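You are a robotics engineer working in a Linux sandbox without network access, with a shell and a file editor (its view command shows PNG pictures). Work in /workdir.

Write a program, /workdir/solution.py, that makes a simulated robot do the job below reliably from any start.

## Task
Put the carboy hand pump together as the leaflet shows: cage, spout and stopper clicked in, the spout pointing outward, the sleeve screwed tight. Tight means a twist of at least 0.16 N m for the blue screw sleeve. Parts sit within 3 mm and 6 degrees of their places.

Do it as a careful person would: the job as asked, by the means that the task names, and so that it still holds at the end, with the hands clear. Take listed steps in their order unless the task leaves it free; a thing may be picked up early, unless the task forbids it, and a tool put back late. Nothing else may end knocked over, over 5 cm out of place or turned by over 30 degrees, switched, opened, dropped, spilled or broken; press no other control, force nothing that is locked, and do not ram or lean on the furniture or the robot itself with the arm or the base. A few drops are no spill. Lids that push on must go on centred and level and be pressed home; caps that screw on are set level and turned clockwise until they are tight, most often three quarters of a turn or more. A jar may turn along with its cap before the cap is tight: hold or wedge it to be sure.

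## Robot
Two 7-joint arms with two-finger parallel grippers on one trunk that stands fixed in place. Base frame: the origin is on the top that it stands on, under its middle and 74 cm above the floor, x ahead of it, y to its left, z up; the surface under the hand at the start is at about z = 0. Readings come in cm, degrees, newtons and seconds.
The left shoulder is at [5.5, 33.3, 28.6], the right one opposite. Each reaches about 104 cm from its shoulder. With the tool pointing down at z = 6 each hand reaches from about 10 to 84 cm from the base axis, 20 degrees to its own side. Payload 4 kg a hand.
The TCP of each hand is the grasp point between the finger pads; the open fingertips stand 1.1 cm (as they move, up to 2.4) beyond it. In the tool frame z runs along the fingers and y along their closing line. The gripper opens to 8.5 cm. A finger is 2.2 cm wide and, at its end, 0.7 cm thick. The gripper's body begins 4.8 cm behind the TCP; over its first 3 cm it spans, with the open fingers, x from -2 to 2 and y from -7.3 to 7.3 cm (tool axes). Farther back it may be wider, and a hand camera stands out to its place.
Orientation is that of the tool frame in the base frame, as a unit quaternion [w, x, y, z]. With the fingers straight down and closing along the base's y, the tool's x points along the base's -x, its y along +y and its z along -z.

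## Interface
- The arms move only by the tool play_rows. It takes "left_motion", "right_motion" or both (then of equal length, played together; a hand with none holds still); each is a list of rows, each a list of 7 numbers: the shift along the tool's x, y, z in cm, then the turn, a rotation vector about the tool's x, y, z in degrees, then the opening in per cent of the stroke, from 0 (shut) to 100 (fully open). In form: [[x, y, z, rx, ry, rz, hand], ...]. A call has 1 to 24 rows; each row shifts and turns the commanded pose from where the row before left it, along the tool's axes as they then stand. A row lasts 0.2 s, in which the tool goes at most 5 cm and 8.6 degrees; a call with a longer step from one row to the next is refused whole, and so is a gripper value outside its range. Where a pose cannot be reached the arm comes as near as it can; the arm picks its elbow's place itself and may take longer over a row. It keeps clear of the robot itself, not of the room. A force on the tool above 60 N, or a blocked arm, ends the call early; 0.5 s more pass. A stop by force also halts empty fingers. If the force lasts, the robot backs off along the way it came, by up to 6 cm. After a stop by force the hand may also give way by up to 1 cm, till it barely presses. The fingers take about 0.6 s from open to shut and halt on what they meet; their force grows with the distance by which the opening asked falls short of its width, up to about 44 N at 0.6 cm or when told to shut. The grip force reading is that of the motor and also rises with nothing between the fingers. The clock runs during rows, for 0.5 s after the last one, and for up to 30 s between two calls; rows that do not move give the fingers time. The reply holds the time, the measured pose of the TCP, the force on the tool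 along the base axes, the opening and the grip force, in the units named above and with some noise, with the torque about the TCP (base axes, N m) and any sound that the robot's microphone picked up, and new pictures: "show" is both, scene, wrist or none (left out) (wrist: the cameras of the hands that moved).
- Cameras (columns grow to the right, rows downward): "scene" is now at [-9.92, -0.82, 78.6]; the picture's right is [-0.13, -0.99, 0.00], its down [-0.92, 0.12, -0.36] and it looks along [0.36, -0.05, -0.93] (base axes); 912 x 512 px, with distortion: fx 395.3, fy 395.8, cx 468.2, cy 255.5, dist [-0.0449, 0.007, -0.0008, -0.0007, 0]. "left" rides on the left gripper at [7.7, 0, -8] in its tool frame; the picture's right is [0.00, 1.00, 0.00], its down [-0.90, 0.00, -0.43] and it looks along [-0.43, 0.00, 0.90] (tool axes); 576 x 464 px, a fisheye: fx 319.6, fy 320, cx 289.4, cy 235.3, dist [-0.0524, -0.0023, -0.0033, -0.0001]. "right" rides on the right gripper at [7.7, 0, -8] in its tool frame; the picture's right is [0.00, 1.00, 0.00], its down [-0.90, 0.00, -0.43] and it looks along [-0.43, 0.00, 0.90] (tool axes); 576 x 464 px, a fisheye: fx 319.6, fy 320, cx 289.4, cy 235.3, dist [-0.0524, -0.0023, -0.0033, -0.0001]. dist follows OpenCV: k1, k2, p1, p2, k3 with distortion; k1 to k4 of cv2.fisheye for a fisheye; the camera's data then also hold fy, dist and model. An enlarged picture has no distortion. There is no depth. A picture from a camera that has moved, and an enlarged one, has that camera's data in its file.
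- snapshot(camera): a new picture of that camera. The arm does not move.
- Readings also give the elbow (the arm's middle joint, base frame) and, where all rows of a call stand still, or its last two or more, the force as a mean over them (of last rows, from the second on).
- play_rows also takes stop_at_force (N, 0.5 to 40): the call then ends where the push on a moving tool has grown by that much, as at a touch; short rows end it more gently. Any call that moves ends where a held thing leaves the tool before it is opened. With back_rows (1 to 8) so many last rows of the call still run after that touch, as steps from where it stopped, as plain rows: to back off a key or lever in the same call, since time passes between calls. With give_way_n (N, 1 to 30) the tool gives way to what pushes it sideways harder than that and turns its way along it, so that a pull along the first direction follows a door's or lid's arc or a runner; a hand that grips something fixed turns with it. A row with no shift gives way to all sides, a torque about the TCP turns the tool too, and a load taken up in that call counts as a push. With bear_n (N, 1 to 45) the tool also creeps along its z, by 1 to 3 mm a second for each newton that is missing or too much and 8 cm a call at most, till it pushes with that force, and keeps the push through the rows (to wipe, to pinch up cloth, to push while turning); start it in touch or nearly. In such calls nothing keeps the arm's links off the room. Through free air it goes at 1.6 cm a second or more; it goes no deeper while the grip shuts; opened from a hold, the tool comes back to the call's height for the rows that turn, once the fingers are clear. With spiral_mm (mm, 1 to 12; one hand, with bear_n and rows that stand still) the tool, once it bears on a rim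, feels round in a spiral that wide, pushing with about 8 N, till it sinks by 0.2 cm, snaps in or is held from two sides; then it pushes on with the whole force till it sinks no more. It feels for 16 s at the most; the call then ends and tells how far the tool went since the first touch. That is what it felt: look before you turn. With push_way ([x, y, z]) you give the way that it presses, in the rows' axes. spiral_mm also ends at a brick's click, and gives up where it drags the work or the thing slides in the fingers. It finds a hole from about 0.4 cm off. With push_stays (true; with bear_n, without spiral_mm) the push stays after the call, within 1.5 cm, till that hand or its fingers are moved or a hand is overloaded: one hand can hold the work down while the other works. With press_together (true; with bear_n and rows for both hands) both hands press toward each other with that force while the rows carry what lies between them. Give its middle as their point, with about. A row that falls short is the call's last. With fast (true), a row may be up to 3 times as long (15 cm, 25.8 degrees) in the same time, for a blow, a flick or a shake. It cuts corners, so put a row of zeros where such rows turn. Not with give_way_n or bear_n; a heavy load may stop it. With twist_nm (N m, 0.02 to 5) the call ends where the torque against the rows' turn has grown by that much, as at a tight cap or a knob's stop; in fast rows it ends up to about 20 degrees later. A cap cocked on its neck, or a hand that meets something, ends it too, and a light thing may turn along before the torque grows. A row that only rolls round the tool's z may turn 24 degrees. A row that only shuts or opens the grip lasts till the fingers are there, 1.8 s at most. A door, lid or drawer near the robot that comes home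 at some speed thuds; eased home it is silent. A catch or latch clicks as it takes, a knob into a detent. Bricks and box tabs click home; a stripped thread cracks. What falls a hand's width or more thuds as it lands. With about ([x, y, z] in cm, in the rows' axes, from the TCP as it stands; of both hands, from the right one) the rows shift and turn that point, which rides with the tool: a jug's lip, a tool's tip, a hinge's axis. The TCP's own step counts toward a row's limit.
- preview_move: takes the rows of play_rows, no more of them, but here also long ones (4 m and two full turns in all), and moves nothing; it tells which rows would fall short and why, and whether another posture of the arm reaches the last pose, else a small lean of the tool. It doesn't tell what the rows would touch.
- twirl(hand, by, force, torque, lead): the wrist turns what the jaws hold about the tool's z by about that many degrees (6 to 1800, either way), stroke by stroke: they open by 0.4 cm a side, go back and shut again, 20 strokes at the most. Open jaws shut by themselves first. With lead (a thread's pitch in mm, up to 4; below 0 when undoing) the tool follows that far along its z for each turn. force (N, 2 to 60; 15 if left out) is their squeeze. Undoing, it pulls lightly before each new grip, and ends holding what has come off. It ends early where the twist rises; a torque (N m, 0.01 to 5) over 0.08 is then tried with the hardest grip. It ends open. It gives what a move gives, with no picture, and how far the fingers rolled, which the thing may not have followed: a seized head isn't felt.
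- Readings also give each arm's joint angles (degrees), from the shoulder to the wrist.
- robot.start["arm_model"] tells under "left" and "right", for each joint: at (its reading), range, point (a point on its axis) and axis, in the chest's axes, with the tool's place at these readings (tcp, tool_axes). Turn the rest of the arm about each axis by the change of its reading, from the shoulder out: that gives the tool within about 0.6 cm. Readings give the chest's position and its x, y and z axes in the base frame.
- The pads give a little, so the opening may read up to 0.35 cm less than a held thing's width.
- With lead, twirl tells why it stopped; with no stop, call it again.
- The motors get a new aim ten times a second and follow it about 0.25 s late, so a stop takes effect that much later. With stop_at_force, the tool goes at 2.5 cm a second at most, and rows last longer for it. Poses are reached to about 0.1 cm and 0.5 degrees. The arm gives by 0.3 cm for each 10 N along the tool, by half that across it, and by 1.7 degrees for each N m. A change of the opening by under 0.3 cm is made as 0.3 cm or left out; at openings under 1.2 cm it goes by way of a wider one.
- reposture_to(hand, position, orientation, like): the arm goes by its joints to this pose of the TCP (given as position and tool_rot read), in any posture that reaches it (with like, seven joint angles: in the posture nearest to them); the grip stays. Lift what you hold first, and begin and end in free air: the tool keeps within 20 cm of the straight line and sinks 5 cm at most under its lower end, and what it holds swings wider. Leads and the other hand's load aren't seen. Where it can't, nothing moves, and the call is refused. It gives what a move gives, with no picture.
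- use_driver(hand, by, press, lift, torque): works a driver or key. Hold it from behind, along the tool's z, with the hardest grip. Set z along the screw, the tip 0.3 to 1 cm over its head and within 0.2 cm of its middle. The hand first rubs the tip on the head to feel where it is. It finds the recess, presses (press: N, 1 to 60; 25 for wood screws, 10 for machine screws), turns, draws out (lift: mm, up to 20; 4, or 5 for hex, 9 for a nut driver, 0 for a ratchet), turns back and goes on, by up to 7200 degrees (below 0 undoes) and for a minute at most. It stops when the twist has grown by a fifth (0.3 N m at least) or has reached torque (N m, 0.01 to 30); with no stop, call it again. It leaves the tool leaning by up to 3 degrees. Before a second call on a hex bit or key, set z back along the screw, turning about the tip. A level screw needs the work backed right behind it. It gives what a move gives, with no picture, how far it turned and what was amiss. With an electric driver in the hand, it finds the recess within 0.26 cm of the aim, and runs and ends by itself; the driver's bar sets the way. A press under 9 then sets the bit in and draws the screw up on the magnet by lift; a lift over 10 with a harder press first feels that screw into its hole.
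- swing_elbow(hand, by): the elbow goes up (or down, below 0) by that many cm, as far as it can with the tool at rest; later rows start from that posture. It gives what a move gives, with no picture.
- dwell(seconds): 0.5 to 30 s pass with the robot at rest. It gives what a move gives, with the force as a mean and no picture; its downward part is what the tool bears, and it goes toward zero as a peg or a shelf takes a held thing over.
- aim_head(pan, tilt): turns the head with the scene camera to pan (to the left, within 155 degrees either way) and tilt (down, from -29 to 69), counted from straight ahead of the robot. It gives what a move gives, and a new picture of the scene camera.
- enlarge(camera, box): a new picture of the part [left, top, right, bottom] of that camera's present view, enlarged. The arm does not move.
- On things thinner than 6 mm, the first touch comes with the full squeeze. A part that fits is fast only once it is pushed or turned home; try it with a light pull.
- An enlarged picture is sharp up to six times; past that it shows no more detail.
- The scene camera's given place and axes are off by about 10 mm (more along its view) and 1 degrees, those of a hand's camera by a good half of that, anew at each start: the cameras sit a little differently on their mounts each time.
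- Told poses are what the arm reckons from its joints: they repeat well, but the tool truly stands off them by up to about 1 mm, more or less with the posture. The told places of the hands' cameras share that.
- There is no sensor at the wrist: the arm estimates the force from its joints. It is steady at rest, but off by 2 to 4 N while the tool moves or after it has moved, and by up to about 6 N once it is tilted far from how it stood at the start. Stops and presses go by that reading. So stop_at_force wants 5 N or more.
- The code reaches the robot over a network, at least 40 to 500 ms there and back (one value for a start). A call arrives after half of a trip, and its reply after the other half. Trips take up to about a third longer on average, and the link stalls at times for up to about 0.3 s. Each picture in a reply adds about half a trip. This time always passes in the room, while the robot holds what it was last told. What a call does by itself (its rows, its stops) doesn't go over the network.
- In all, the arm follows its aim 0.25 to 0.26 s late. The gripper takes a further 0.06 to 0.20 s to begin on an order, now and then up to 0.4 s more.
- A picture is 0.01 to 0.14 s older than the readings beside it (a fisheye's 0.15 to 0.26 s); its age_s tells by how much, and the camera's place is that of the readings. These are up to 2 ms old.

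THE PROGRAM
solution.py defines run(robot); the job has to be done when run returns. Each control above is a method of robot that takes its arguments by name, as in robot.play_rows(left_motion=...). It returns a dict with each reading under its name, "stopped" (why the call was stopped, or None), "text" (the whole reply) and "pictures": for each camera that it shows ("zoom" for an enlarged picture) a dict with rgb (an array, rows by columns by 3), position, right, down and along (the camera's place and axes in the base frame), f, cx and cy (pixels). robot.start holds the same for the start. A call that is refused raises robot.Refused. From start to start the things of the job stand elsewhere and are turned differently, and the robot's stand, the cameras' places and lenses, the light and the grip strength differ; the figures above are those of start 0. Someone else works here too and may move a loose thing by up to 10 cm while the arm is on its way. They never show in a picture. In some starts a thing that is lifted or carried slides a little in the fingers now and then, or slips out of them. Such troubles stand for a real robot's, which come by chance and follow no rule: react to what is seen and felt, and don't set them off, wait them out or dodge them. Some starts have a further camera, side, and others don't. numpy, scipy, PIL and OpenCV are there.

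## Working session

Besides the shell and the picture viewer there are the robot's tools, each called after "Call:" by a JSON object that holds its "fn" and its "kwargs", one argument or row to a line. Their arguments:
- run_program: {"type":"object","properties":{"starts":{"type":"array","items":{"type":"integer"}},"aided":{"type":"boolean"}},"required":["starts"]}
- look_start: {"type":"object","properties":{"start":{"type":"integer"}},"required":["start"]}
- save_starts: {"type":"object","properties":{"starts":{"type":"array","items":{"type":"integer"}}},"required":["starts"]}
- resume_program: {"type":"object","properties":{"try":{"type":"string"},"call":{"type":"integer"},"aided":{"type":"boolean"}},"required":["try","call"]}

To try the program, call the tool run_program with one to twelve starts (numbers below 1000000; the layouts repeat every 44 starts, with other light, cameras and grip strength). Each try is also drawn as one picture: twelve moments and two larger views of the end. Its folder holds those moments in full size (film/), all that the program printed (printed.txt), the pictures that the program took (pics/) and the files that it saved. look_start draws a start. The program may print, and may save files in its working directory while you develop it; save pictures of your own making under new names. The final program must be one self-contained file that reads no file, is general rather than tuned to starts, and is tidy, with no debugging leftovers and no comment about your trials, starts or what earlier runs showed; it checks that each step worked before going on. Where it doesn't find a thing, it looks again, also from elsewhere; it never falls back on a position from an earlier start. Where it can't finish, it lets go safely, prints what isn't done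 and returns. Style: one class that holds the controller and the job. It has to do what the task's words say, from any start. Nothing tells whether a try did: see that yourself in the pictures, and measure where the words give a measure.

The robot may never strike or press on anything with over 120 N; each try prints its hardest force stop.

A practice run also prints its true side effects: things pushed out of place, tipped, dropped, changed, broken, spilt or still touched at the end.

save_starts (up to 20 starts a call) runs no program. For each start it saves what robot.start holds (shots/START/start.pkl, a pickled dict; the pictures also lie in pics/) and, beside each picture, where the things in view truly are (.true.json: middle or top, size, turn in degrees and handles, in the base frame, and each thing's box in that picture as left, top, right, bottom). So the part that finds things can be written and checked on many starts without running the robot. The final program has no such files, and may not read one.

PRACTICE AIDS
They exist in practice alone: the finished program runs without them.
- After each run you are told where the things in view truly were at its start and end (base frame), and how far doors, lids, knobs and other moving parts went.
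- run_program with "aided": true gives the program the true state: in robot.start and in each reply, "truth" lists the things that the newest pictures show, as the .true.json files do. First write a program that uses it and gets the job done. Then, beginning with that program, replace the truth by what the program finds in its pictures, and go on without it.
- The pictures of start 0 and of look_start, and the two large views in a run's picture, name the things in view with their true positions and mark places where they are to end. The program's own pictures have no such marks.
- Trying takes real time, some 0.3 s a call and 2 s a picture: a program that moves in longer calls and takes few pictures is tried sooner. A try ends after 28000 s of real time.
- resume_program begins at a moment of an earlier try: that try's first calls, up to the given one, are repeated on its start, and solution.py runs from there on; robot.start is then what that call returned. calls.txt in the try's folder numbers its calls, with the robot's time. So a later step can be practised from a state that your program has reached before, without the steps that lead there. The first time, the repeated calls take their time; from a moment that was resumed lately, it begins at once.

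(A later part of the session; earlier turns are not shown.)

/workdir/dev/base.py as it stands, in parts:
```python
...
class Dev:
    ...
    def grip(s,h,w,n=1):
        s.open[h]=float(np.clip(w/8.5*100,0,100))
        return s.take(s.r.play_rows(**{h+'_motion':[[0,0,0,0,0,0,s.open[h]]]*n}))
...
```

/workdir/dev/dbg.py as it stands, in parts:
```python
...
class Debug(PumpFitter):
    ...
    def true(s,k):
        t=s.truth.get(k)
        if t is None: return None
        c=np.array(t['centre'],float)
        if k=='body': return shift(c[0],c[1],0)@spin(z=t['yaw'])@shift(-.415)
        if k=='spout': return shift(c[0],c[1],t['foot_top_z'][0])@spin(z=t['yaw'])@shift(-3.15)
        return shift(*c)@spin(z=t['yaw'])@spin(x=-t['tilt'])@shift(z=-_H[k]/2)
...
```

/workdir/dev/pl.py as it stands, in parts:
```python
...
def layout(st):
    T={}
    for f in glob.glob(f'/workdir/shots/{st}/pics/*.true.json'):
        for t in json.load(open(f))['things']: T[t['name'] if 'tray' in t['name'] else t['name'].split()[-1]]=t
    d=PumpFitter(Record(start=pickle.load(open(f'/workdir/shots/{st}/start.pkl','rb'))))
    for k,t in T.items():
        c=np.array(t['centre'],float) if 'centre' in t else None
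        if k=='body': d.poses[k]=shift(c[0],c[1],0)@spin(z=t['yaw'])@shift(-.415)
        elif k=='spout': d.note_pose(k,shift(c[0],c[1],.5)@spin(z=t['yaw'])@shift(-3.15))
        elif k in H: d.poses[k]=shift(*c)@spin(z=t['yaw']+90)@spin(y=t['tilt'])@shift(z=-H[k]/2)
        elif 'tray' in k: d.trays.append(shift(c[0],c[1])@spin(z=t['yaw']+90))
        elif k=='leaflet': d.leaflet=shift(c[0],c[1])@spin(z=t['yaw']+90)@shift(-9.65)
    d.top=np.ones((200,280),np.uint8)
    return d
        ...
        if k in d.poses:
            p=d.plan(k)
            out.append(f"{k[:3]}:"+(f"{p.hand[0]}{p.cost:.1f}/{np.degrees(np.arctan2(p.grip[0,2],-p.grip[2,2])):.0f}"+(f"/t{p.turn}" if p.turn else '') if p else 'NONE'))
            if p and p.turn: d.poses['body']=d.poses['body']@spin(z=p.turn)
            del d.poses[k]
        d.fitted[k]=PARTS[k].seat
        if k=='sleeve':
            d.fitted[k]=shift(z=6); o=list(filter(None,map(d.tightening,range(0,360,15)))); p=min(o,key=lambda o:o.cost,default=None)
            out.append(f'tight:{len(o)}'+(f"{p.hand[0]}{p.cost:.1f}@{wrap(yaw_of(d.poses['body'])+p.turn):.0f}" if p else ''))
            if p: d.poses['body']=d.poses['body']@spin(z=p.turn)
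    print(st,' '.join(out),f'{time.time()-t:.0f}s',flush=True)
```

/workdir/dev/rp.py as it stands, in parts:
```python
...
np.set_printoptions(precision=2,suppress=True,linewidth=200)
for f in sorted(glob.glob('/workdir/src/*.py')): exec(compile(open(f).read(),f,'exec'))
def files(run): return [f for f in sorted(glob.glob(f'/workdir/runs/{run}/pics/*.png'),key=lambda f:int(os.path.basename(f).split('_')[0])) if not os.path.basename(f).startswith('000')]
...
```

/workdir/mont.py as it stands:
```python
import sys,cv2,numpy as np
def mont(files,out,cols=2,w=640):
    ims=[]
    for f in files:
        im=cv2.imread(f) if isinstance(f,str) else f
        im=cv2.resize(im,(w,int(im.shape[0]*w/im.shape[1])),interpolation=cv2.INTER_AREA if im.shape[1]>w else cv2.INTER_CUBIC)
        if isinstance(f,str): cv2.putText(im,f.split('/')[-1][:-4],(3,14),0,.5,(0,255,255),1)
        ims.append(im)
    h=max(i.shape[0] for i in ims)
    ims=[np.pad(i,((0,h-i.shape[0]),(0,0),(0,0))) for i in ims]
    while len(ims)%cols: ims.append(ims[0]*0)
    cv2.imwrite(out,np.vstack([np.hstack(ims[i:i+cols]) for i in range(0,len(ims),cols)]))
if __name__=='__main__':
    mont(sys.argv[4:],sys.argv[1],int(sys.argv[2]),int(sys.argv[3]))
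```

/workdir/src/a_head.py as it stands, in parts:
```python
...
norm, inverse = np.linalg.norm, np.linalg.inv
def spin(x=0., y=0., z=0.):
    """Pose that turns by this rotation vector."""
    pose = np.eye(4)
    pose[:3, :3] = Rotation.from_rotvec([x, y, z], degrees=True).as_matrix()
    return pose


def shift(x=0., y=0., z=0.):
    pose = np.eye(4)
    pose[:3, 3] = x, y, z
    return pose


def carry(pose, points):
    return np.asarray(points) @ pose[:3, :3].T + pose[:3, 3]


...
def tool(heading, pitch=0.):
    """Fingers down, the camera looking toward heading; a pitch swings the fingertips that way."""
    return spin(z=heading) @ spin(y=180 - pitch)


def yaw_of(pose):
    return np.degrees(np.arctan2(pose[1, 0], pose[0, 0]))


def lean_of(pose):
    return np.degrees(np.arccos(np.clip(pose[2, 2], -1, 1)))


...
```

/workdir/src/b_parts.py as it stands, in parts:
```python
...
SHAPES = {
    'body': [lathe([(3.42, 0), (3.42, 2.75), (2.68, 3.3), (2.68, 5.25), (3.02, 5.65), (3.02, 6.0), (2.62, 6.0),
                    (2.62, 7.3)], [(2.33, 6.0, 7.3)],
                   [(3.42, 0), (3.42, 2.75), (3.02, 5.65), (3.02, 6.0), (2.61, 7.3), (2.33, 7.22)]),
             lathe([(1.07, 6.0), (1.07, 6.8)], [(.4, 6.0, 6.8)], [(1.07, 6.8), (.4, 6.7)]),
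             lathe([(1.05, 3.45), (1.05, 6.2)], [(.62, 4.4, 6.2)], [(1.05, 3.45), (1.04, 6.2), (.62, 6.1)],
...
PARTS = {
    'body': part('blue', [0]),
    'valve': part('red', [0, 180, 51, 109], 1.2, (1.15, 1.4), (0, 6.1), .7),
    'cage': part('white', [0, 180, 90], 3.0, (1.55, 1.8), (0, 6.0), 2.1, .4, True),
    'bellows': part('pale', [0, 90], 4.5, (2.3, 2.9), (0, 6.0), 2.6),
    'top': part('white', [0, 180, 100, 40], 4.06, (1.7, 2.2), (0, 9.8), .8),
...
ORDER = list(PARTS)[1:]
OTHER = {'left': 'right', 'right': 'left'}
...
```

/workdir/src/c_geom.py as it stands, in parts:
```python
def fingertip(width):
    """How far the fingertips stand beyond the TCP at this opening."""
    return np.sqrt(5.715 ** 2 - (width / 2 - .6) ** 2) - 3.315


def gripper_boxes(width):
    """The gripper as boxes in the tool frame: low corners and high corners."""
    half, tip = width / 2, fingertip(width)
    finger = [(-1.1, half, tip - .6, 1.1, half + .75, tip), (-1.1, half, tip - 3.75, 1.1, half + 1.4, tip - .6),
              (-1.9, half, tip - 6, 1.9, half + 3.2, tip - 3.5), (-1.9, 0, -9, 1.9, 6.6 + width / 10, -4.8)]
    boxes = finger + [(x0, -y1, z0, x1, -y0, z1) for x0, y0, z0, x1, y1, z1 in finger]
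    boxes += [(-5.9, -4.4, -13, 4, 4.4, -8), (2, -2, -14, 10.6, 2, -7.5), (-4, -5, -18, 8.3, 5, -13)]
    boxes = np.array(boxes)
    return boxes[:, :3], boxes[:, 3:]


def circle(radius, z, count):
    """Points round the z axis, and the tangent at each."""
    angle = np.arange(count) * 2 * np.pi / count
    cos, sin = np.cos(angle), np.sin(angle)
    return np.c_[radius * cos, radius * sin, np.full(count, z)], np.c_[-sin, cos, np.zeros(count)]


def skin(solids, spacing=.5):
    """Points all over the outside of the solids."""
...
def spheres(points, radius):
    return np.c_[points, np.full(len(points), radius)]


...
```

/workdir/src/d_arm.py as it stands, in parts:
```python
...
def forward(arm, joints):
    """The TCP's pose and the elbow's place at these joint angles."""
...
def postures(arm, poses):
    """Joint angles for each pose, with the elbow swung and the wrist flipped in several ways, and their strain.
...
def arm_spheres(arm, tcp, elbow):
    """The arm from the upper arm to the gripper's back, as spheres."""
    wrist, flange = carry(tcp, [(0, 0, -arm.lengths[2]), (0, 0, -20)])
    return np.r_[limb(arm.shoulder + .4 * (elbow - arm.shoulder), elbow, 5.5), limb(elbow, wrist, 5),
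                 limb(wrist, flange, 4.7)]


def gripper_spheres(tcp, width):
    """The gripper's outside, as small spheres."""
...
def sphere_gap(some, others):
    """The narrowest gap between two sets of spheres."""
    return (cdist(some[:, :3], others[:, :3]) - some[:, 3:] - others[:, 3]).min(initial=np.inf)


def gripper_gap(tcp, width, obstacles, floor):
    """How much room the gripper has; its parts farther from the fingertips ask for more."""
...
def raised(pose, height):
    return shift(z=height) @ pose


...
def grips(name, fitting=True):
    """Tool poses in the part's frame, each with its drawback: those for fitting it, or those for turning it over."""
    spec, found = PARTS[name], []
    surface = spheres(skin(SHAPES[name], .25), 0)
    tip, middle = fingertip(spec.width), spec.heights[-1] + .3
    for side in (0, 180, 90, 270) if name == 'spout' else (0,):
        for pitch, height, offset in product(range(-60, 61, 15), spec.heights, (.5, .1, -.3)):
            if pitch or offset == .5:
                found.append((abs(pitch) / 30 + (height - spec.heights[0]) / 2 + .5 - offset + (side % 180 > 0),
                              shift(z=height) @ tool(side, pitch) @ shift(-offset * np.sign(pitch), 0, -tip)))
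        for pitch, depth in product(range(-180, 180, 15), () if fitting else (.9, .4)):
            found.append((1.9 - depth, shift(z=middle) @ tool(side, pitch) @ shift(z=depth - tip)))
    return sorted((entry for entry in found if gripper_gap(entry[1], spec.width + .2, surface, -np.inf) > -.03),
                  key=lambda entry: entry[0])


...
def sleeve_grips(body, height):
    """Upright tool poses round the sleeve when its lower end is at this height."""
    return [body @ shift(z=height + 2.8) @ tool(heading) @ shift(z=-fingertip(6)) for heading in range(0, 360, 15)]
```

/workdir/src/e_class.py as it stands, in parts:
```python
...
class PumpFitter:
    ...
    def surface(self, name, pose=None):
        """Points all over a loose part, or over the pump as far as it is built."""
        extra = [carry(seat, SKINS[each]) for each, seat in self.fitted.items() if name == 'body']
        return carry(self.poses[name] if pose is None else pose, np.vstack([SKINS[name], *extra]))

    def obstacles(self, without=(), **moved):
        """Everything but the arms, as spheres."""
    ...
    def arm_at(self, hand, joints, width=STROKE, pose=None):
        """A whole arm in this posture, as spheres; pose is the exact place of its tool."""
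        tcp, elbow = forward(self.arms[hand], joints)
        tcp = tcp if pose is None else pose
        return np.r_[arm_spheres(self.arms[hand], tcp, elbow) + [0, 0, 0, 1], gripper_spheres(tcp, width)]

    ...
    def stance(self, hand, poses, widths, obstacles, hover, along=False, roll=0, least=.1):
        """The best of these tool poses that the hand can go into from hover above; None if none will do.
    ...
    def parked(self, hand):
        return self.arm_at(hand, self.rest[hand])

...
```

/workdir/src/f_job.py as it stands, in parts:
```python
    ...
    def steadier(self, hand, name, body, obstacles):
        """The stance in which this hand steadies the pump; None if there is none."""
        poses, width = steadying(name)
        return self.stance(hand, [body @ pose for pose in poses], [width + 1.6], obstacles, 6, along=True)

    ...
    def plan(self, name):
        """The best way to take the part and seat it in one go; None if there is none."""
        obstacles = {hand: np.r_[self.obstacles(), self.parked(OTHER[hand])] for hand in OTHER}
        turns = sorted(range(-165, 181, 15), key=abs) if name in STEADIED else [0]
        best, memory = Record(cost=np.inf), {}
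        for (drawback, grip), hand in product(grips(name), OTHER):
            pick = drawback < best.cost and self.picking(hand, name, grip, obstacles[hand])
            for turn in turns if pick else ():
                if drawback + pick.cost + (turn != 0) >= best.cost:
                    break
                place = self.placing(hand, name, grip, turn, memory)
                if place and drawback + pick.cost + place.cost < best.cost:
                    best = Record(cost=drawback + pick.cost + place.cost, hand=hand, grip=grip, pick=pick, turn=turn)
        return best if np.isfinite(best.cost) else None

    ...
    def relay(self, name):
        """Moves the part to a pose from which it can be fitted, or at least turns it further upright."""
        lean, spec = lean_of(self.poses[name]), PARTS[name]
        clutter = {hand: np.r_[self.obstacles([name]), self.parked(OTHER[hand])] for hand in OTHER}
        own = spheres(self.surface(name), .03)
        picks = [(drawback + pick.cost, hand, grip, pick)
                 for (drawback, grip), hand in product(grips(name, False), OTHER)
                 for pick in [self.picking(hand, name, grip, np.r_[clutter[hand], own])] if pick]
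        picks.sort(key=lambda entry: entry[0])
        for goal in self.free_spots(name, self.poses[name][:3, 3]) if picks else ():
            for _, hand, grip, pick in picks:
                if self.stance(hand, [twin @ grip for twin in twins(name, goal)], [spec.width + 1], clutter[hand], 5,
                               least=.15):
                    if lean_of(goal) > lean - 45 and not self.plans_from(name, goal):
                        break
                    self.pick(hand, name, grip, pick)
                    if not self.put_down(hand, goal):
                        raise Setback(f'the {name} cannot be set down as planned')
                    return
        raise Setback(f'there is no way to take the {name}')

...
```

```bash
cd /workdir; cat dev/dbg.py; sed -n 1,140p src/e_class.py | head -0
```

```text
# ---- development wrapper ----
import pickle,traceback,time as _time
np.set_printoptions(precision=2,suppress=True,linewidth=220)
_H={'valve':2,'cage':2.6,'bellows':4.6,'top':3.7,'sleeve':5.3,'stopper':2}
class Debug(PumpFitter):
    def __init__(s,robot):
        s.truth={}; s.n=0; s.log=[]; s.lines=open('log.txt','w'); s.note(robot.start); super().__init__(robot)
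    def say(s,*a):
        print(f'[{s.n}]',*a,file=s.lines,flush=True)
    def note(s,r):
        for t in r.get('truth',[]): s.truth[t['name'].split()[-1] if 'tray' not in t['name'] else t['name']]=t
    def true(s,k):
        t=s.truth.get(k)
        if t is None: return None
        c=np.array(t['centre'],float)
        if k=='body': return shift(c[0],c[1],0)@spin(z=t['yaw'])@shift(-.415)
        if k=='spout': return shift(c[0],c[1],t['foot_top_z'][0])@spin(z=t['yaw'])@shift(-3.15)
        return shift(*c)@spin(z=t['yaw'])@spin(x=-t['tilt'])@shift(z=-_H[k]/2)
    def err(s,k,pose):
        T=s.true(k)
        if T is None: return ''
        if k in _H: return f"err {carry(pose,[0,0,_H[k]/2])-s.truth[k]['centre']} tilt {lean_of(pose):.0f}/{s.truth[k]['tilt']}"
        return f'err {difference(T,pose)[[0,1,2,5]]}'
    def call(s,control,**a):
        s.n+=1
        try: r=super().call(control,**a)
        except Setback as e: s.say('REFUSED',e); raise
        s.note(r)
        extra=[l[:150] for l in r['text'].split('\n') if l.startswith(('heard','stopped'))]
        if extra: s.say(control,{k:v for k,v in a.items() if 'motion' not in k and k!='push_way'},extra)
        return r
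    def view(s,hand,picture):
        v=super().view(hand,picture); v.n=s.n; v.k=s.k=getattr(s,'k',-1)+1; return v
    def keep(s,kind,name,view,pose,fit):
        s.log.append(dict(kind=kind,name=name,n=view.n,pose=pose,view={k:v for k,v in vars(view).items() if k not in('rgb','valid','maps')},gain=s.gains[view.hand],truth=s.true(name),fitted=dict(s.fitted),held={h:l and (l.name,s.tcp(h)@l.pose) for h,l in s.held.items()},q=fit and fit.quality))
    def recognise(s,view,name,guesses,reach,slack=None):
        f=super().recognise(view,name,guesses,reach,slack)
        if f: s.say(f'see#{view.k}',view.hand[0],name,len(guesses),f.pose[:3,3],f'yaw {yaw_of(f.pose):.0f} lean {lean_of(f.pose):.0f} q {f.quality:.2f} share {f.share:.2f} sc {f.score:.1f}',s.err(name,f.pose))
        elif len(guesses)==1: s.say(f'unseen#{view.k}',name)
        s.keep('see',name,view,f.pose if f else guesses[0],f)
        return f
    def find_furniture(s,views):
        super().find_furniture(views)
        s.say('leaflet',None if s.leaflet is None else (s.leaflet[:2,3],round(yaw_of(s.leaflet))),'trays',[(t[:2,3],round(yaw_of(t))) for t in s.trays],[(t['centre'][:2],t['yaw']) for k,t in s.truth.items() if 'tray' in k or k=='leaflet'])
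    def calibrate(s,hand):
        super().calibrate(hand); s.say('mount',hand,s.mount[hand],s.err('body',s.poses['body']))
    def route(s,hand,goal):
        t=_time.process_time(); p=super().route(hand,goal)
        s.say('route',hand,forward(s.arms[hand],goal)[0][:3,3],np.round(goal).astype(int),p and len(p),f'{_time.process_time()-t:.1f}s')
        return p
    def plan(s,name):
        t=_time.process_time(); p=super().plan(name)
        s.say('PLAN',name,p and (p.hand,f'cost {p.cost:.1f} turn {p.turn} pitch {180-lean_of(p.grip):.0f}',p.grip[:3,3],f'heading {yaw_of(p.pick.pose@spin(y=180)):.0f} lean {180-lean_of(p.pick.pose):.0f}'),f'{_time.process_time()-t:.1f}s')
        return p
    def fit_held(s,view,name,pose):
        f=super().fit_held(view,name,pose); I=inverse(view.tcp)
        s.say(f'held#{view.k}',name,f'w {view.width}',f and (difference(I@pose,I@f.pose),f'q {f.quality:.2f}',s.err(name,f.pose)))
        s.keep('held',name,view,f.pose if f else pose,f); s.log[-1]['prior']=pose
        return f
    def glide(s,hand,target,step=2.,**o):
        r=super().glide(hand,target,step,**o); d=difference(target,s.tcp(hand))
        if o or norm(d[:3])>.25: s.say('glide',hand,o,'off',d[:3],'F',s.force(hand),'w',s.width(hand))
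        return r
    def bear_down(s,hand,force,*a,**o):
        z=s.tcp(hand)[:3,3]; r=super().bear_down(hand,force,*a,**o); s.say('bear',hand,force,o,'moved',s.tcp(hand)[:3,3]-z,'F',s.force(hand),'other',s.force(OTHER[hand])); return r
    def seat_error(s,hand,name):
        r=super().seat_error(hand,name); t=s.truth.get(name); b=s.true('body')
        s.say('SEAT',name,r,t and ('true',carry(inverse(b),t['centre']),t['tilt'],'yaw',wrap(t['yaw']-s.truth['body']['yaw']),'bodytilt',s.truth['body']['tilt'])); return r
    def twist(s,angle):
        r=super().twist(angle); s.say('TWIST',angle,r,s.fitted['sleeve'][2,3],s.truth.get('sleeve',{}).get('centre')); return r
    def play(s,hand,steps,**o):
        r=super().play(hand,steps,**o)
        if getattr(s,'winding',0) and len(steps)==1 and steps[0][5]>1: s.winding.append((round(float(steps[0][5])),round(float(s.force(OTHER[hand])@s.poses['body'][:3,1]),1),s.state[hand+'_wrist_torque'][2]))
        return r
    def wind_up(s,hand):
        s.winding=[0]; r=super().wind_up(hand); s.say('WIND',r,s.winding[1:]); s.winding=0; return r
    def free_hands(s):
        s.say('SETBACK'); super().free_hands()
import builtins
def run(robot):
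    d=Debug(robot)
    def pr(*a): builtins.print(f'[{d.n}]',*a); d.say('PRINT',*a)
    globals()['print']=lambda *a,**k: builtins.print(*a,**k) if k else pr(*a)
    try: d.work()
    except Exception: print(traceback.format_exc()[-900:])
    pickle.dump(d.log,open('log.pkl','wb'))
```

```bash
cd /workdir; sed -n 140,225p src/e_class.py
```

```text
        change = np.where(np.isfinite(strain[0]), norm(joints[0] - like, axis=1), np.inf)
        return joints[0, change.argmin()] if np.isfinite(change.min()) else None

    def stance(self, hand, poses, widths, obstacles, hover, along=False, roll=0, least=.1):
        """The best of these tool poses that the hand can go into from hover above; None if none will do.

        With along, it goes in along the tool's z instead; with roll, the wrist must be able to turn on by that much.
        """
        def back(pose, distance):
            return pose @ shift(z=-distance) if along else raised(pose, distance)

        arm, best = self.arms[hand], None
        indices = [index for index, pose in enumerate(poses) if pose[2, 2] < -.42 and abs(pose[2, 1]) < .2]
        if not indices:
            return None
        joints, strain = postures(arm, [poses[index] for index in indices])
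        above, strain_above = postures(arm, [back(poses[index], hover) for index in indices])
        costs = strain + strain_above / 2 + ramp(abs(above - joints).max(2), 20, 45) * 3
        costs[(abs(above - joints).max(2) > 45) | (abs(joints[..., 6] + roll * arm.signs[6]) > 166)] = np.inf
        for row in np.argsort(costs.min(1)):
            column, pose = costs[row].argmin(), poses[indices[row]]
            if costs[row, column] >= (best.cost if best else np.inf):
                break
            elbow, gap = forward(arm, joints[row, column])[1], np.inf
            for tcp, width in [(pose, width) for width in widths] + [(back(pose, hover / k), widths[0]) for k in (4, 2, 1)]:
                gap = min(gap, self.room(hand, tcp, elbow, width, obstacles))
                if gap < least:
                    break
            cost = costs[row, column] + 1.5 * ramp(gap, least + .5, least)
            if gap >= least and (best is None or cost < best.cost):
                best = Record(cost=cost, index=indices[row], pose=pose, joints=joints[row, column],
                              hover=back(pose, hover), above=above[row, column])
        return best

    def route(self, hand, goal):
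        """Postures by way of which the arm gets to the goal posture in free air; None if there are none."""
        arm, start = self.arms[hand], self.joints(hand)
        obstacles = np.r_[self.obstacles(), self.arm_now(OTHER[hand])]
        load = self.held[hand] and carry(self.held[hand].pose, skin(SHAPES[self.held[hand].name], 1))

        def gap(joints):
            tcp, elbow = forward(arm, joints)
            least = self.room(hand, tcp, elbow, self.width(hand), obstacles)
            if load is None:
                return least
            carried = spheres(carry(tcp, load), .2)
            near = norm(obstacles[:, :3] - carried[0, :3], axis=1) < 18
            return min(least, sphere_gap(carried, obstacles[near]), carried[:, 2].min() - TRAY_FLOOR)

        def free(first, second):
            count = int(np.abs(second - first) @ [1, 1, .8, .8, .5, .5, .2] / 2.5) + 2
            shares = np.random.default_rng(0).permutation(np.arange(1, count)) / count
            return all(gap(first + share * (second - first)) > wanted for share in shares)

        wanted = min(1.3, gap(start) - .2, gap(goal) - .2)
        ends = [forward(arm, joints)[0] for joints in (start, goal)]
        options = [[]]
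        for height in (4, 8, 14, 22, 30):
            level = min(end[2, 3] for end in ends) + height
            options.append([self.posture_near(hand, raised(end, level - end[2, 3]), like)
                            for end, like in zip(ends, (start, goal)) if level > end[2, 3] + 1])
        options += [[*vias[:1], self.rest[hand], *vias[1:]] for vias in options[1:4]]
        scatter = np.random.default_rng(1).normal(size=(150, 7)) * [15, 15, 10, 20, 25, 25, 50]
        options += [[np.clip((start + goal) / 2 + offset, *(arm.limits + [8, -8]).T)] for offset in scatter]
        for vias in options:
            path = [start, *(via for via in vias if via is not None), goal]
            if all(free(*leg) for leg in zip(path, path[1:])):
                return path
        return None

    def travel(self, hand, goal, pose=None):
        """Takes the arm to the goal posture in short hops; pose is the exact place of the tool there."""
        arm, path = self.arms[hand], self.route(hand, goal)
        if path is None:
            raise Setback(f'no free way for the {hand} arm')
        hops = []
        for first, second in zip(path, path[1:]):
            distance = norm(difference(forward(arm, first)[0], forward(arm, second)[0])[:3])
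            count = int(max(distance / 16, (abs(second - first) / [30, 30, 40, 30, 50, 40, 70]).max())) + 1
            hops += list(np.linspace(first, second, count + 1)[1:])
        for joints in hops:
            target = pose if joints is hops[-1] and pose is not None else forward(arm, joints)[0]
            x, y, z, w = Rotation.from_matrix(target[:3, :3]).as_quat().tolist()
            reply = self.call('reposture_to', hand=hand, position=target[:3, 3].tolist(), orientation=[w, x, y, z],
                              like=joints.tolist())
            if reply['stopped']:
```

```bash
cd /workdir; python3 - <<'E'
s=open('dev/rp.py').read()
s=s.replace("for f in sorted(glob.glob('/workdir/src/*.py')): exec(compile(open(f).read(),f,'exec'))","open('/tmp/all_src.py','w').write(_src:=''.join(open(f).read() for f in sorted(glob.glob('/workdir/src/*.py'))))\nexec(compile(_src,'/tmp/all_src.py','exec'))")
open('dev/rp.py','w').write(s)
E
cd dev; (OMP_NUM_THREADS=1 timeout 500 python3 pl.py 0 1 2 3 4 5 > /tmp/p1.txt 2>&1 &) ; OMP_NUM_THREADS=1 timeout 500 python3 pl.py 6 7 8 9 10 11; cat /tmp/p1.txt
```

```text
6 val:l2.3/15 cag:r5.2/-60 bel:r5.4/-60 top:NONE sle:NONE tight:0 spo:NONE sto:NONE 20s
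7 val:l1.7/0 cag:l5.9/-60 bel:r5.6/-60 top:NONE sle:l4.7/-60 tight:0 spo:NONE sto:NONE 20s
8 val:l1.7/0 cag:l5.8/-60 bel:l5.8/-60 top:NONE sle:l4.7/-60 tight:0 spo:NONE sto:NONE 17s
9 val:r2.9/15 cag:r5.4/-60 bel:l5.9/-60 top:NONE sle:l4.9/-60 tight:1r3.1@-115 spo:NONE sto:l6.1/45/t-15 31s
10 val:l2.3/15 cag:l5.6/-60 bel:r5.6/-60 top:NONE sle:l4.9/-60 tight:0 spo:NONE sto:r5.7/-60 33s
11 val:l2.3/15 cag:l5.8/-60 bel:r5.4/-60 top:NONE sle:r5.1/-60 tight:0 spo:NONE sto:NONE 17s
0 val:l2.3/15 cag:r5.5/-60 bel:r5.6/-60 top:NONE sle:NONE tight:2r2.3@-130 spo:NONE sto:NONE 20s
1 val:r1.7/0 cag:l5.6/-60 bel:l5.8/-60 top:NONE sle:NONE tight:0 spo:NONE sto:r7.6/60/t120 26s
2 val:r1.7/0 cag:r5.3/-60 bel:r5.5/-60 top:NONE sle:l5.2/-60 tight:0 spo:NONE sto:r4.5/45 37s
3 val:r1.7/0 cag:r5.9/-60 bel:r5.5/-60 top:NONE sle:l4.8/-60 tight:0 spo:NONE sto:NONE 20s
4 val:r1.8/0 cag:NONE bel:l5.9/-60 top:NONE sle:l4.8/-60 tight:1l2.5@111 spo:NONE sto:NONE 22s
```

```bash
cd /workdir/dev; cat > g1.py <<'E'
from pl import *
for k in ORDER:
    G=grips(k)
    print(k,len(G),[(round(c,1),round(np.degrees(np.arctan2(g[0,2],-g[2,2])))) for c,g in G][:14])
for k in ORDER:
    spec=PARTS[k]; surface = spheres(skin(SHAPES[k], .25), 0); tip=fingertip(spec.width)
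    for h in spec.heights:
        g=shift(z=h) @ tool(0, 0) @ shift(0, 0, -tip)
        low, high = gripper_boxes(spec.width+.2)
        wanted = np.array([0, .05, .15, .3] * 2 + [.7] * 3)
        local = carry(inverse(g), surface[:, :3])
        beyond = np.maximum(low - local[:, None], local[:, None] - high)
        gaps = norm(np.maximum(beyond, 0), axis=2) + np.minimum(beyond.max(2), 0) - wanted
        print(k,h,round(tip,2),gaps.min(0))
E
python3 g1.py
```

```text
valve 22 [(0.0, 0), (0.1, 0), (0.5, -15), (0.5, 15), (0.6, -15), (0.6, 15), (0.9, -15), (0.9, 15), (1.0, -15), (1.0, 15), (1.1, -30), (1.1, 30), (1.3, -15), (1.3, 15)]
cage 50 [(0.0, 0), (0.1, 0), (0.5, -15), (0.5, 15), (0.6, -15), (0.6, 15), (0.9, -15), (0.9, 15), (1.0, -30), (1.0, 30), (1.0, -15), (1.0, 15), (1.1, -30), (1.1, 30)]
bellows 50 [(0.0, 0), (0.3, 0), (0.5, -15), (0.5, 15), (0.8, -15), (0.8, 15), (0.9, -15), (0.9, 15), (1.0, -30), (1.0, 30), (1.2, -15), (1.2, 15), (1.3, -30), (1.3, -15)]
top 38 [(0.0, 0), (0.3, 0), (0.5, -15), (0.5, 15), (0.8, -15), (0.8, 15), (0.9, -15), (0.9, 15), (1.0, -30), (1.0, 30), (1.1, -15), (1.1, 15), (1.2, -30), (1.2, 30)]
sleeve 50 [(0.0, 0), (0.3, 0), (0.5, -15), (0.5, 15), (0.8, -15), (0.8, 15), (0.9, -15), (0.9, 15), (1.0, -30), (1.0, 30), (1.2, -15), (1.2, 15), (1.3, -30), (1.3, -15)]
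spout 92 [(0.8, 0), (0.8, 0), (1.2, 15), (1.2, 15), (1.3, 30), (1.3, 30), (1.4, 30), (1.4, 30), (1.6, 15), (1.6, 15), (1.7, 30), (1.7, 30), (1.8, 30), (1.8, 30)]
stopper 50 [(0.0, 0), (0.1, 0), (0.5, -15), (0.5, 15), (0.6, -15), (0.6, 15), (0.9, -15), (0.9, 15), (1.0, -30), (1.0, 30), (1.0, -15), (1.0, 15), (1.1, -30), (1.1, 30)]
valve 1.15 2.4 [ 0.1   0.05  2.51  6.05  0.1   0.05  2.51  6.05  8.85  8.47 13.85]
valve 1.4 2.4 [ 0.1   0.09  2.76  6.3   0.1   0.09  2.76  6.3   9.1   8.72 14.1 ]
cage 1.55 2.33 [ 0.1   0.05  2.32  5.78  0.1   0.05  2.32  5.78  8.58  8.09 13.58]
cage 1.8 2.33 [ 0.1   0.05  2.57  6.03  0.1   0.05  2.57  6.03  8.83  8.34 13.83]
bellows 2.3 2.16 [ 0.1   0.05  1.09  4.36  0.1   0.05  1.09  4.36  7.16  6.66 12.16]
bellows 2.9 2.16 [ 0.1   0.05  1.68  4.96  0.1   0.05  1.68  4.96  7.76  7.26 12.76]
top 1.7 2.22 [ 0.1   0.05  1.42  4.72  0.1   0.05  1.42  4.72  7.52  7.02 12.52]
top 2.2 2.22 [ 0.1   0.05  1.91  5.22  0.1   0.05  1.91  5.22  8.02  7.52 13.02]
sleeve 2.6 1.87 [ 0.1   0.05  0.75  3.67  0.1   0.05  0.75  3.67  6.47  5.97 11.47]
sleeve 3.2 1.87 [ 0.1   0.05  1.33  4.27  0.1   0.05  1.33  4.27  7.07  6.57 12.07]
spout 2.7 2.4 [ 0.1   0.05 -0.05  1.5   0.1   0.05 -0.05  1.5   4.3   4.69  9.3 ]
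spout 3.4 2.4 [ 0.1   0.05 -0.05  2.2   0.1   0.05 -0.05  2.2   5.    5.31 10.  ]
spout 4.2 2.4 [ 0.1   0.05 -0.    3.    0.1   0.05 -0.    3.    5.8   6.04 10.8 ]
stopper 1.05 2.4 [ 0.1   0.05  2.41  5.95  0.1   0.05  2.41  5.95  8.75  8.33 13.75]
stopper 1.3 2.4 [ 0.1   0.05  2.66  6.2   0.1   0.05  2.66  6.2   9.    8.57 14.  ]
```

```bash
cd /workdir; python3 - <<'E'
import re
def sub(f,a,b):
    s=open(f).read(); assert a in s,(f,a); open(f,'w').write(s.replace(a,b))
sub('src/c_geom.py',"(-1.9, half, tip - 6, 1.9, half + 3.2, tip - 3.5)","(-1.9, half + .3, tip - 6, 1.9, half + 3.2, tip - 3.5)") if "(-1.9, half, tip - 6" in open('src/c_geom.py').read() else sub('src/b_parts.py',"(-1.9, half, tip - 6, 1.9, half + 3.2, tip - 3.5)","(-1.9, half + .3, tip - 6, 1.9, half + 3.2, tip - 3.5)")
sub('src/d_arm.py',"""    return sorted((entry for entry in found if gripper_gap(entry[1], spec.width + .2, surface, -np.inf) > -.03),
                  key=lambda entry: entry[0])""","""    return sorted(((drawback, grip) for drawback, grip in found
                   if all(gripper_gap(raised(grip, -lift * grip[2, 2]), spec.width + .2, surface, -np.inf) > -.03
                          for lift in (0, 1.5, 3))), key=lambda entry: entry[0])""")
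sub('src/f_job.py',"obstacles = {hand: np.r_[self.obstacles(), self.parked(OTHER[hand])] for hand in OTHER}\n        turns","obstacles = {hand: np.r_[self.obstacles([name]), self.parked(OTHER[hand])] for hand in OTHER}\n        turns")
sub('src/f_job.py',"        own = spheres(self.surface(name), .03)\n","")
sub('src/f_job.py',"np.r_[clutter[hand], own]","clutter[hand]")
E
cd dev; (OMP_NUM_THREADS=1 timeout 500 python3 pl.py 0 1 2 3 4 5 > /tmp/p1.txt 2>&1 &) ; OMP_NUM_THREADS=1 timeout 500 python3 pl.py 6 7 8 9 10 11; sleep 5; cat /tmp/p1.txt
```

```text
6 val:l0.8/15 cag:r1.2/-15 bel:l0.2/0 top:l0.0/0 sle:r0.2/0 tight:0 spo:r2.6/-15/t135 sto:NONE 9s
7 val:l0.3/0 cag:r0.4/0 bel:r0.0/0 top:r0.5/0 sle:l0.2/0 tight:0 spo:r3.2/15 sto:NONE 4s
8 val:l0.3/0 cag:r0.4/0 bel:l0.0/0 top:l0.5/-15 sle:r0.5/0 tight:0 spo:NONE sto:NONE 3s
9 val:r1.8/30 cag:r1.2/-15 bel:r0.0/0 top:l0.5/-15 sle:r0.7/15 tight:1r3.1@-115 spo:r2.8/-15/t-15 sto:l3.7/30 25s
10 val:l0.8/15 cag:r0.4/0 bel:r0.0/0 top:r1.1/30 sle:r0.6/0 tight:0 spo:r3.4/-15/t120 sto:r6.9/-60/t-120 17s
11 val:l0.9/15 cag:l2.1/30 bel:l0.5/15 top:l0.0/0 sle:r0.3/0 tight:0 spo:r2.5/-15/t105 sto:NONE 6s
0 val:l0.8/15 cag:l1.1/15 bel:r0.5/15 top:l0.0/0 sle:l0.4/0 tight:2r2.3@-130 spo:r3.2/-15/t15 sto:NONE 10s
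1 val:r0.3/0 cag:r0.4/0 bel:r0.0/0 top:l0.5/-15 sle:r0.2/0 tight:0 spo:r2.7/-15/t-60 sto:r7.5/60/t180 10s
2 val:r0.3/0 cag:r0.4/0 bel:l0.3/0 top:l0.5/-15 sle:r0.6/0 tight:0 spo:r2.6/-15/t105 sto:l3.2/-30 31s
3 val:r0.3/0 cag:r0.4/0 bel:l0.1/0 top:l0.5/-15 sle:r0.4/0 tight:0 spo:r3.4/-15/t90 sto:NONE 3s
4 val:l0.8/15 cag:r0.4/0 bel:r0.0/0 top:r0.5/15 sle:r0.3/0 tight:1l2.5@111 spo:r2.3/-15/t45 sto:NONE 4s
5 val:r0.8/0 cag:r0.8/0 bel:l0.0/0 top:r1.0/30 sle:r0.7/15 tight:1l4.9@103 spo:r3.5/-15/t-165 sto:NONE 5s
```

```bash
cd /workdir/dev; cat > g2.py <<'E'
from pl import *
d=layout(int(sys.argv[1]))
for k in ORDER[:5]: d.fitted[k]=PARTS[k].seat; d.poses.pop(k,None)
d.fitted['sleeve']=shift(z=6)
print(d.poses['body'][:3,3], d.leaflet[:3,3])
y0=yaw_of(d.poses['body'])
for yaw in range(-180,180,15):
    body=d.poses['body']@spin(z=yaw-y0)
    obstacles, poses = d.obstacles(body=body), sleeve_grips(body, 6)
    out=[]
    for hand in OTHER:
        hold = d.steadier(OTHER[hand], 'sleeve', body, np.r_[obstacles, d.parked(hand)])
        if hold:
            around = np.r_[obstacles, d.arm_at(OTHER[hand], hold.joints, 3, hold.pose) + [0, 0, 0, .6]]
            s=[]
            for i in (14,12,10):
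                j,st=postures(d.arms[hand],[poses[i]]); c=st[0].argmin()
                el=forward(d.arms[hand],j[0,c])[1]
                s.append(f"({st[0,c]:.1f} j7 {j[0,c,6]:.0f} g {gripper_gap(poses[i],7.6,around,0):.1f} l {sphere_gap(arm_spheres(d.arms[hand],poses[i],el),around[around[:,2]>12]):.1f})")
            out.append(f'{hand[0]} hold {hold.cost:.1f}/{hold.index} '+' '.join(s))
        else: out.append(hand[0]+' nohold')
    print(yaw,' | '.join(out))
E
python3 g2.py 6; python3 g2.py 7
```

```text
[30.38  1.12  0.  ] [44.06  4.69  0.  ]
-180 l nohold | r nohold
-165 l nohold | r nohold
-150 l nohold | r nohold
-135 l nohold | r nohold
-120 l nohold | r hold 0.1/1 (0.1 j7 -144 g -1.3 l 5.8) (0.5 j7 -155 g -0.7 l 5.8) (0.1 j7 136 g -1.3 l 5.8)
-105 l nohold | r hold 0.1/1 (0.0 j7 -129 g -1.3 l 5.8) (0.1 j7 -140 g -0.7 l 5.8) (0.3 j7 151 g -1.3 l 5.8)
-90 l nohold | r hold 1.6/1 (0.0 j7 -114 g -1.3 l 5.8) (0.1 j7 -144 g -0.7 l 5.8) (0.5 j7 -155 g -1.3 l 5.8)
-75 l nohold | r nohold
-60 l hold 0.0/1 (0.0 j7 -23 g -1.3 l -0.5) (0.0 j7 7 g -0.7 l -0.5) (0.0 j7 37 g -1.3 l -0.5) | r nohold
-45 l hold 0.5/1 (0.0 j7 -38 g -1.3 l 2.6) (0.0 j7 -8 g -0.7 l 2.6) (0.0 j7 22 g -1.3 l 2.6) | r nohold
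-30 l nohold | r nohold
-15 l nohold | r nohold
0 l nohold | r nohold
15 l nohold | r nohold
30 l nohold | r nohold
45 l nohold | r hold 0.0/1 (0.0 j7 21 g -1.3 l 2.2) (0.0 j7 -9 g -0.7 l 2.2) (0.0 j7 -39 g -1.3 l 2.2)
60 l nohold | r hold 0.0/1 (0.0 j7 36 g -1.3 l -1.0) (0.0 j7 6 g -0.7 l -1.0) (0.0 j7 -24 g -1.3 l -1.0)
75 l nohold | r nohold
90 l hold 1.2/1 (0.4 j7 -152 g -1.3 l 5.8) (0.0 j7 -143 g -0.7 l 5.8) (0.0 j7 -113 g -1.3 l 5.8) | r nohold
105 l hold 0.1/1 (0.4 j7 152 g -1.3 l 5.8) (0.1 j7 -137 g -0.7 l 5.8) (0.0 j7 -128 g -1.3 l 5.8) | r nohold
120 l hold 0.1/1 (0.1 j7 137 g -1.3 l 5.8) (0.4 j7 -152 g -0.7 l 5.8) (0.0 j7 -143 g -1.3 l 5.8) | r hold 0.6/1 (0.0 j7 96 g -1.3 l -9.7) (0.0 j7 66 g -0.7 l -9.7) (0.0 j7 36 g -1.3 l -9.7)
135 l hold 0.3/1 (0.0 j7 142 g -1.3 l 5.8) (0.4 j7 152 g -0.7 l 5.8) (0.1 j7 -137 g -1.3 l 5.8) | r hold 0.9/1 (0.0 j7 111 g -1.3 l -6.9) (0.0 j7 81 g -0.7 l -6.9) (0.0 j7 51 g -1.3 l -6.9)
150 l nohold | r nohold
165 l nohold | r nohold
[46.17 -3.86  0.  ] [44.9  13.95  0.  ]
-180 l nohold | r nohold
-165 l nohold | r nohold
-150 l nohold | r hold 0.4/1 (0.2 j7 -140 g -1.3 l 5.8) (0.6 j7 158 g -0.7 l 5.8) (0.0 j7 144 g -1.3 l 5.8)
-135 l nohold | r hold 0.0/1 (0.0 j7 -141 g -1.3 l 5.8) (0.5 j7 -155 g -0.7 l 5.8) (0.2 j7 143 g -1.3 l 5.8)
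-120 l nohold | r hold 0.7/1 (0.0 j7 -126 g -1.3 l 5.8) (0.2 j7 -140 g -0.7 l 5.8) (0.6 j7 158 g -1.3 l 5.8)
-105 l nohold | r nohold
-90 l nohold | r nohold
-75 l nohold | r nohold
-60 l hold 0.7/1 (0.0 j7 -13 g -1.3 l -0.9) (0.0 j7 17 g -0.7 l -0.9) (0.0 j7 47 g -1.3 l -0.9) | r hold 1.1/1 (0.0 j7 -66 g -1.3 l 5.8) (0.0 j7 -96 g -0.7 l 5.8) (0.0 j7 -126 g -1.3 l 5.8)
-45 l hold 0.0/1 (0.0 j7 -28 g -1.3 l 1.5) (0.0 j7 2 g -0.7 l 1.5) (0.0 j7 32 g -1.3 l 1.5) | r hold 0.4/1 (0.0 j7 -51 g -1.3 l 5.8) (0.0 j7 -81 g -0.7 l 5.8) (0.0 j7 -111 g -1.3 l 5.8)
-30 l hold 0.1/1 (0.0 j7 -43 g -1.3 l 4.1) (0.0 j7 -13 g -0.7 l 4.1) (0.0 j7 17 g -1.3 l 4.1) | r hold 0.4/1 (0.0 j7 -36 g -1.3 l 5.8) (0.0 j7 -66 g -0.7 l 5.8) (0.0 j7 -96 g -1.3 l 5.8)
-15 l hold 0.1/1 (0.0 j7 -58 g -1.3 l 5.8) (0.0 j7 -28 g -0.7 l 5.8) (0.0 j7 2 g -1.3 l 5.8) | r hold 0.3/1 (0.0 j7 -21 g -1.3 l 5.8) (0.0 j7 -51 g -0.7 l 5.8) (0.0 j7 -81 g -1.3 l 5.8)
0 l hold 0.2/1 (0.0 j7 -73 g -1.3 l 5.8) (0.0 j7 -43 g -0.7 l 5.8) (0.0 j7 -13 g -1.3 l 5.8) | r hold 0.1/1 (0.0 j7 -6 g -1.3 l 5.8) (0.0 j7 -36 g -0.7 l 5.8) (0.0 j7 -66 g -1.3 l 5.8)
15 l hold 0.6/1 (0.0 j7 -88 g -1.3 l 5.8) (0.0 j7 -58 g -0.7 l 5.8) (0.0 j7 -28 g -1.3 l 5.8) | r hold 0.1/1 (0.0 j7 9 g -1.3 l 5.8) (0.0 j7 -21 g -0.7 l 5.8) (0.0 j7 -51 g -1.3 l 5.8)
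30 l nohold | r hold 0.0/1 (0.0 j7 24 g -1.3 l 5.7) (0.0 j7 -6 g -0.7 l 5.7) (0.0 j7 -36 g -1.3 l 5.7)
45 l nohold | r hold 0.6/2 (0.0 j7 39 g 0.7 l 3.5) (0.0 j7 9 g 0.7 l 3.5) (0.0 j7 -21 g 0.7 l 3.5)
60 l hold 0.4/1 (0.0 j7 -133 g -1.3 l 5.8) (0.0 j7 -103 g -0.7 l 5.8) (0.0 j7 -73 g -1.3 l 5.8) | r nohold
75 l hold 0.2/1 (0.1 j7 -148 g -1.3 l 5.8) (0.0 j7 -118 g -0.7 l 5.8) (0.0 j7 -88 g -1.3 l 5.8) | r nohold
90 l hold 0.1/1 (0.3 j7 -149 g -1.3 l 5.8) (0.0 j7 -133 g -0.7 l 5.8) (0.0 j7 -103 g -1.3 l 5.8) | r nohold
105 l hold 0.1/1 (0.8 j7 -153 g -1.3 l 5.8) (0.1 j7 -148 g -0.7 l 5.8) (0.0 j7 -118 g -1.3 l 5.8) | r nohold
120 l hold 0.0/1 (0.5 j7 154 g -1.3 l 5.8) (0.3 j7 -149 g -0.7 l 5.8) (0.0 j7 -133 g -1.3 l 5.8) | r nohold
135 l hold 0.0/1 (0.1 j7 139 g -1.3 l 5.8) (0.8 j7 -153 g -0.7 l 5.8) (0.1 j7 -148 g -1.3 l 5.8) | r nohold
150 l hold 0.2/1 (0.0 j7 137 g -1.3 l 5.7) (0.5 j7 154 g -0.7 l 5.7) (0.3 j7 -149 g -1.3 l 5.7) | r nohold
165 l hold 1.2/1 (0.0 j7 122 g -1.3 l 2.4) (0.1 j7 139 g -0.7 l 2.4) (0.8 j7 -153 g -1.3 l 2.4) | r nohold
```

```bash
cd /workdir; cat > sub.py <<'E'
def sub(f,a,b,n=1):
    f='/workdir/'+f; s=open(f).read(); assert s.count(a)>=1,(f,a); assert n==0 or s.count(a)==n,(f,a,s.count(a)); open(f,'w').write(s.replace(a,b))
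E
python3 - <<'E'
from sub import sub
sub('src/f_job.py',"""        for hand in OTHER:
            hold = self.steadier(OTHER[hand], 'sleeve', body, np.r_[obstacles, self.parked(hand)])
""","""        sweep = np.vstack([gripper_spheres(pose, 7.6) for pose in poses[10:15:2]]) + [0, 0, 0, .7]
        for hand in OTHER:
            hold = self.steadier(OTHER[hand], 'sleeve', body, np.r_[obstacles, self.parked(hand), sweep])
""")
sub('dev/pl.py',"""            p=d.plan(k)
""","""            p=d.plan(k)
            for _ in range(3):
                if p: break
                def pick(hand,name,grip,stance): out.append(f'[relay {hand[0]} lean {180-lean_of(stance.pose):.0f}')
                def put(hand,goal): d.poses[k]=goal; out.append(f'to {goal[:2,3].round()} lean {lean_of(goal):.0f}]'); return True
                d.pick,d.put_down=pick,put
                try: d.relay(k)
                except Setback as e: out.append(str(e)); break
                p=d.plan(k)
""")
E
cd dev; (OMP_NUM_THREADS=1 timeout 560 python3 pl.py 0 1 2 3 4 5 > /tmp/p1.txt 2>&1 &) ; OMP_NUM_THREADS=1 timeout 560 python3 pl.py 6 7 8 9 10 11; sleep 15; cat /tmp/p1.txt
```

```text
6 val:l0.8/15 cag:r1.2/-15 bel:l0.2/0 top:l0.0/0 sle:r0.2/0 tight:1l2.7@115 spo:r2.6/-15/t135 there is no way to take the stopper sto:NONE 9s
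7 val:l0.3/0 cag:r0.4/0 bel:r0.0/0 top:r0.5/0 sle:l0.2/0 tight:14l1.1@-26 spo:r3.2/15 there is no way to take the stopper sto:NONE 5s
8 val:l0.3/0 cag:r0.4/0 bel:l0.0/0 top:l0.5/-15 sle:r0.5/0 tight:4r1.4@-109 there is no way to take the spout spo:NONE [relay r lean 15 to [ 30. -37.] lean 90] sto:l6.4/60/t30 43s
9 val:r1.8/30 cag:r1.2/-15 bel:r0.0/0 top:l0.5/-15 sle:r0.7/15 tight:5l2.0@125 spo:r3.3/-15/t105 sto:l3.7/30 23s
10 val:l0.8/15 cag:r0.4/0 bel:r0.0/0 top:r1.1/30 sle:r0.6/0 tight:3r1.6@-97 spo:r1.8/-15 sto:r6.9/-60/t-120 17s
11 val:l0.9/15 cag:l2.1/30 bel:l0.5/15 top:l0.0/0 sle:r0.3/0 tight:0 spo:r2.5/-15/t105 there is no way to take the stopper sto:NONE 6s
0 val:l0.8/15 cag:l1.1/15 bel:r0.5/15 top:l0.0/0 sle:l0.4/0 tight:6l2.0@125 spo:l3.7/15 there is no way to take the stopper sto:NONE 10s
1 val:r0.3/0 cag:r0.4/0 bel:r0.0/0 top:l0.5/-15 sle:r0.2/0 tight:3r1.7@-97 spo:r1.4/-15 sto:r7.5/60/t180 11s
2 val:r0.3/0 cag:r0.4/0 bel:l0.3/0 top:l0.5/-15 sle:r0.6/0 tight:3r1.4@-104 spo:r1.1/-15 sto:l3.2/-30 30s
3 val:r0.3/0 cag:r0.4/0 bel:l0.1/0 top:l0.5/-15 sle:r0.4/0 tight:5r1.5@-99 spo:r1.9/-15 there is no way to take the stopper sto:NONE 3s
4 val:l0.8/15 cag:r0.4/0 bel:r0.0/0 top:r0.5/15 sle:r0.3/0 tight:4l2.5@111 spo:r2.3/-15/t45 there is no way to take the stopper sto:NONE 4s
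5 val:r0.8/0 cag:r0.8/0 bel:l0.0/0 top:r1.0/30 sle:r0.7/15 tight:6r2.3@-137 spo:r3.0/-15/t75 there is no way to take the stopper sto:NONE 6s
```

```bash
cd /workdir/dev; cat > g3.py <<'E'
from pl import *
ims=[]
for st in map(int,sys.argv[1:]):
    d=layout(st); S=9
    im=np.full((60*S,80*S,3),255,np.uint8)
    def px(p): return (int((40-p[1])*S),int((70-p[0])*S))
    for p in d.obstacles():
        if p[2]<9: cv2.circle(im,px(p),max(1,int(p[3]*S)),(170,170,170),-1)
    for k,c in dict(stopper=(0,0,255),valve=(0,0,180),body=(255,0,0),spout=(0,160,0)).items():
        if k in d.poses:
            for p in d.surface(k): cv2.circle(im,px(p),1,c,-1)
    cv2.putText(im,str(st),(5,30),0,1,(0,0,0),2)
    cv2.imwrite(f'/tmp/lay{st}.png',im); ims.append(f'/tmp/lay{st}.png')
    t=[t for f in glob.glob(f'/workdir/shots/{st}/pics/*.true.json') for t in json.load(open(f))['things'] if 'stopper' in t['name']]
    print(st,t[:1], d.poses['stopper'][:3,2] if 'stopper' in d.poses else None)
os.system('python3 /workdir/mont.py /tmp/m.png 2 720 '+' '.join(ims))
E
python3 g3.py 6 8 11 0; ls ../shots/6/pics
```

```text
6 [{'name': 'red vent stopper', 'centre': [23.2, -23.4, 1.2], 'size': [1.6, 1.6, 2.0], 'yaw': 23.0, 'tilt': 90, 'foot_top_z': [0.4, 2.0]}] [-0.39  0.92  0.  ]
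8 [{'name': 'red vent stopper', 'centre': [29.0, -36.9, 1.2], 'size': [1.6, 1.6, 2.0], 'yaw': 108.0, 'tilt': 90, 'foot_top_z': [0.4, 2.0], 'box': [643, 200, 655, 209]}] [-0.95 -0.31  0.  ]
11 [{'name': 'red vent stopper', 'centre': [21.8, -23.9, 1.2], 'size': [1.6, 1.6, 2.0], 'yaw': -79.0, 'tilt': 90, 'foot_top_z': [0.4, 2.0]}] [0.98 0.19 0.  ]
0 [{'name': 'red vent stopper', 'centre': [31.9, -25.2, 1.2], 'size': [1.6, 1.6, 2.0], 'yaw': 130.0, 'tilt': 90, 'foot_top_z': [0.4, 2.0], 'box': [558, 191, 565, 198]}] [-0.77 -0.64  0.  ]
000_left.json
000_left.png
000_left.true.json
000_right.json
000_right.png
000_right.true.json
000_scene.json
000_scene.png
000_scene.true.json
000_side.json
000_side.png
000_side.true.json
```

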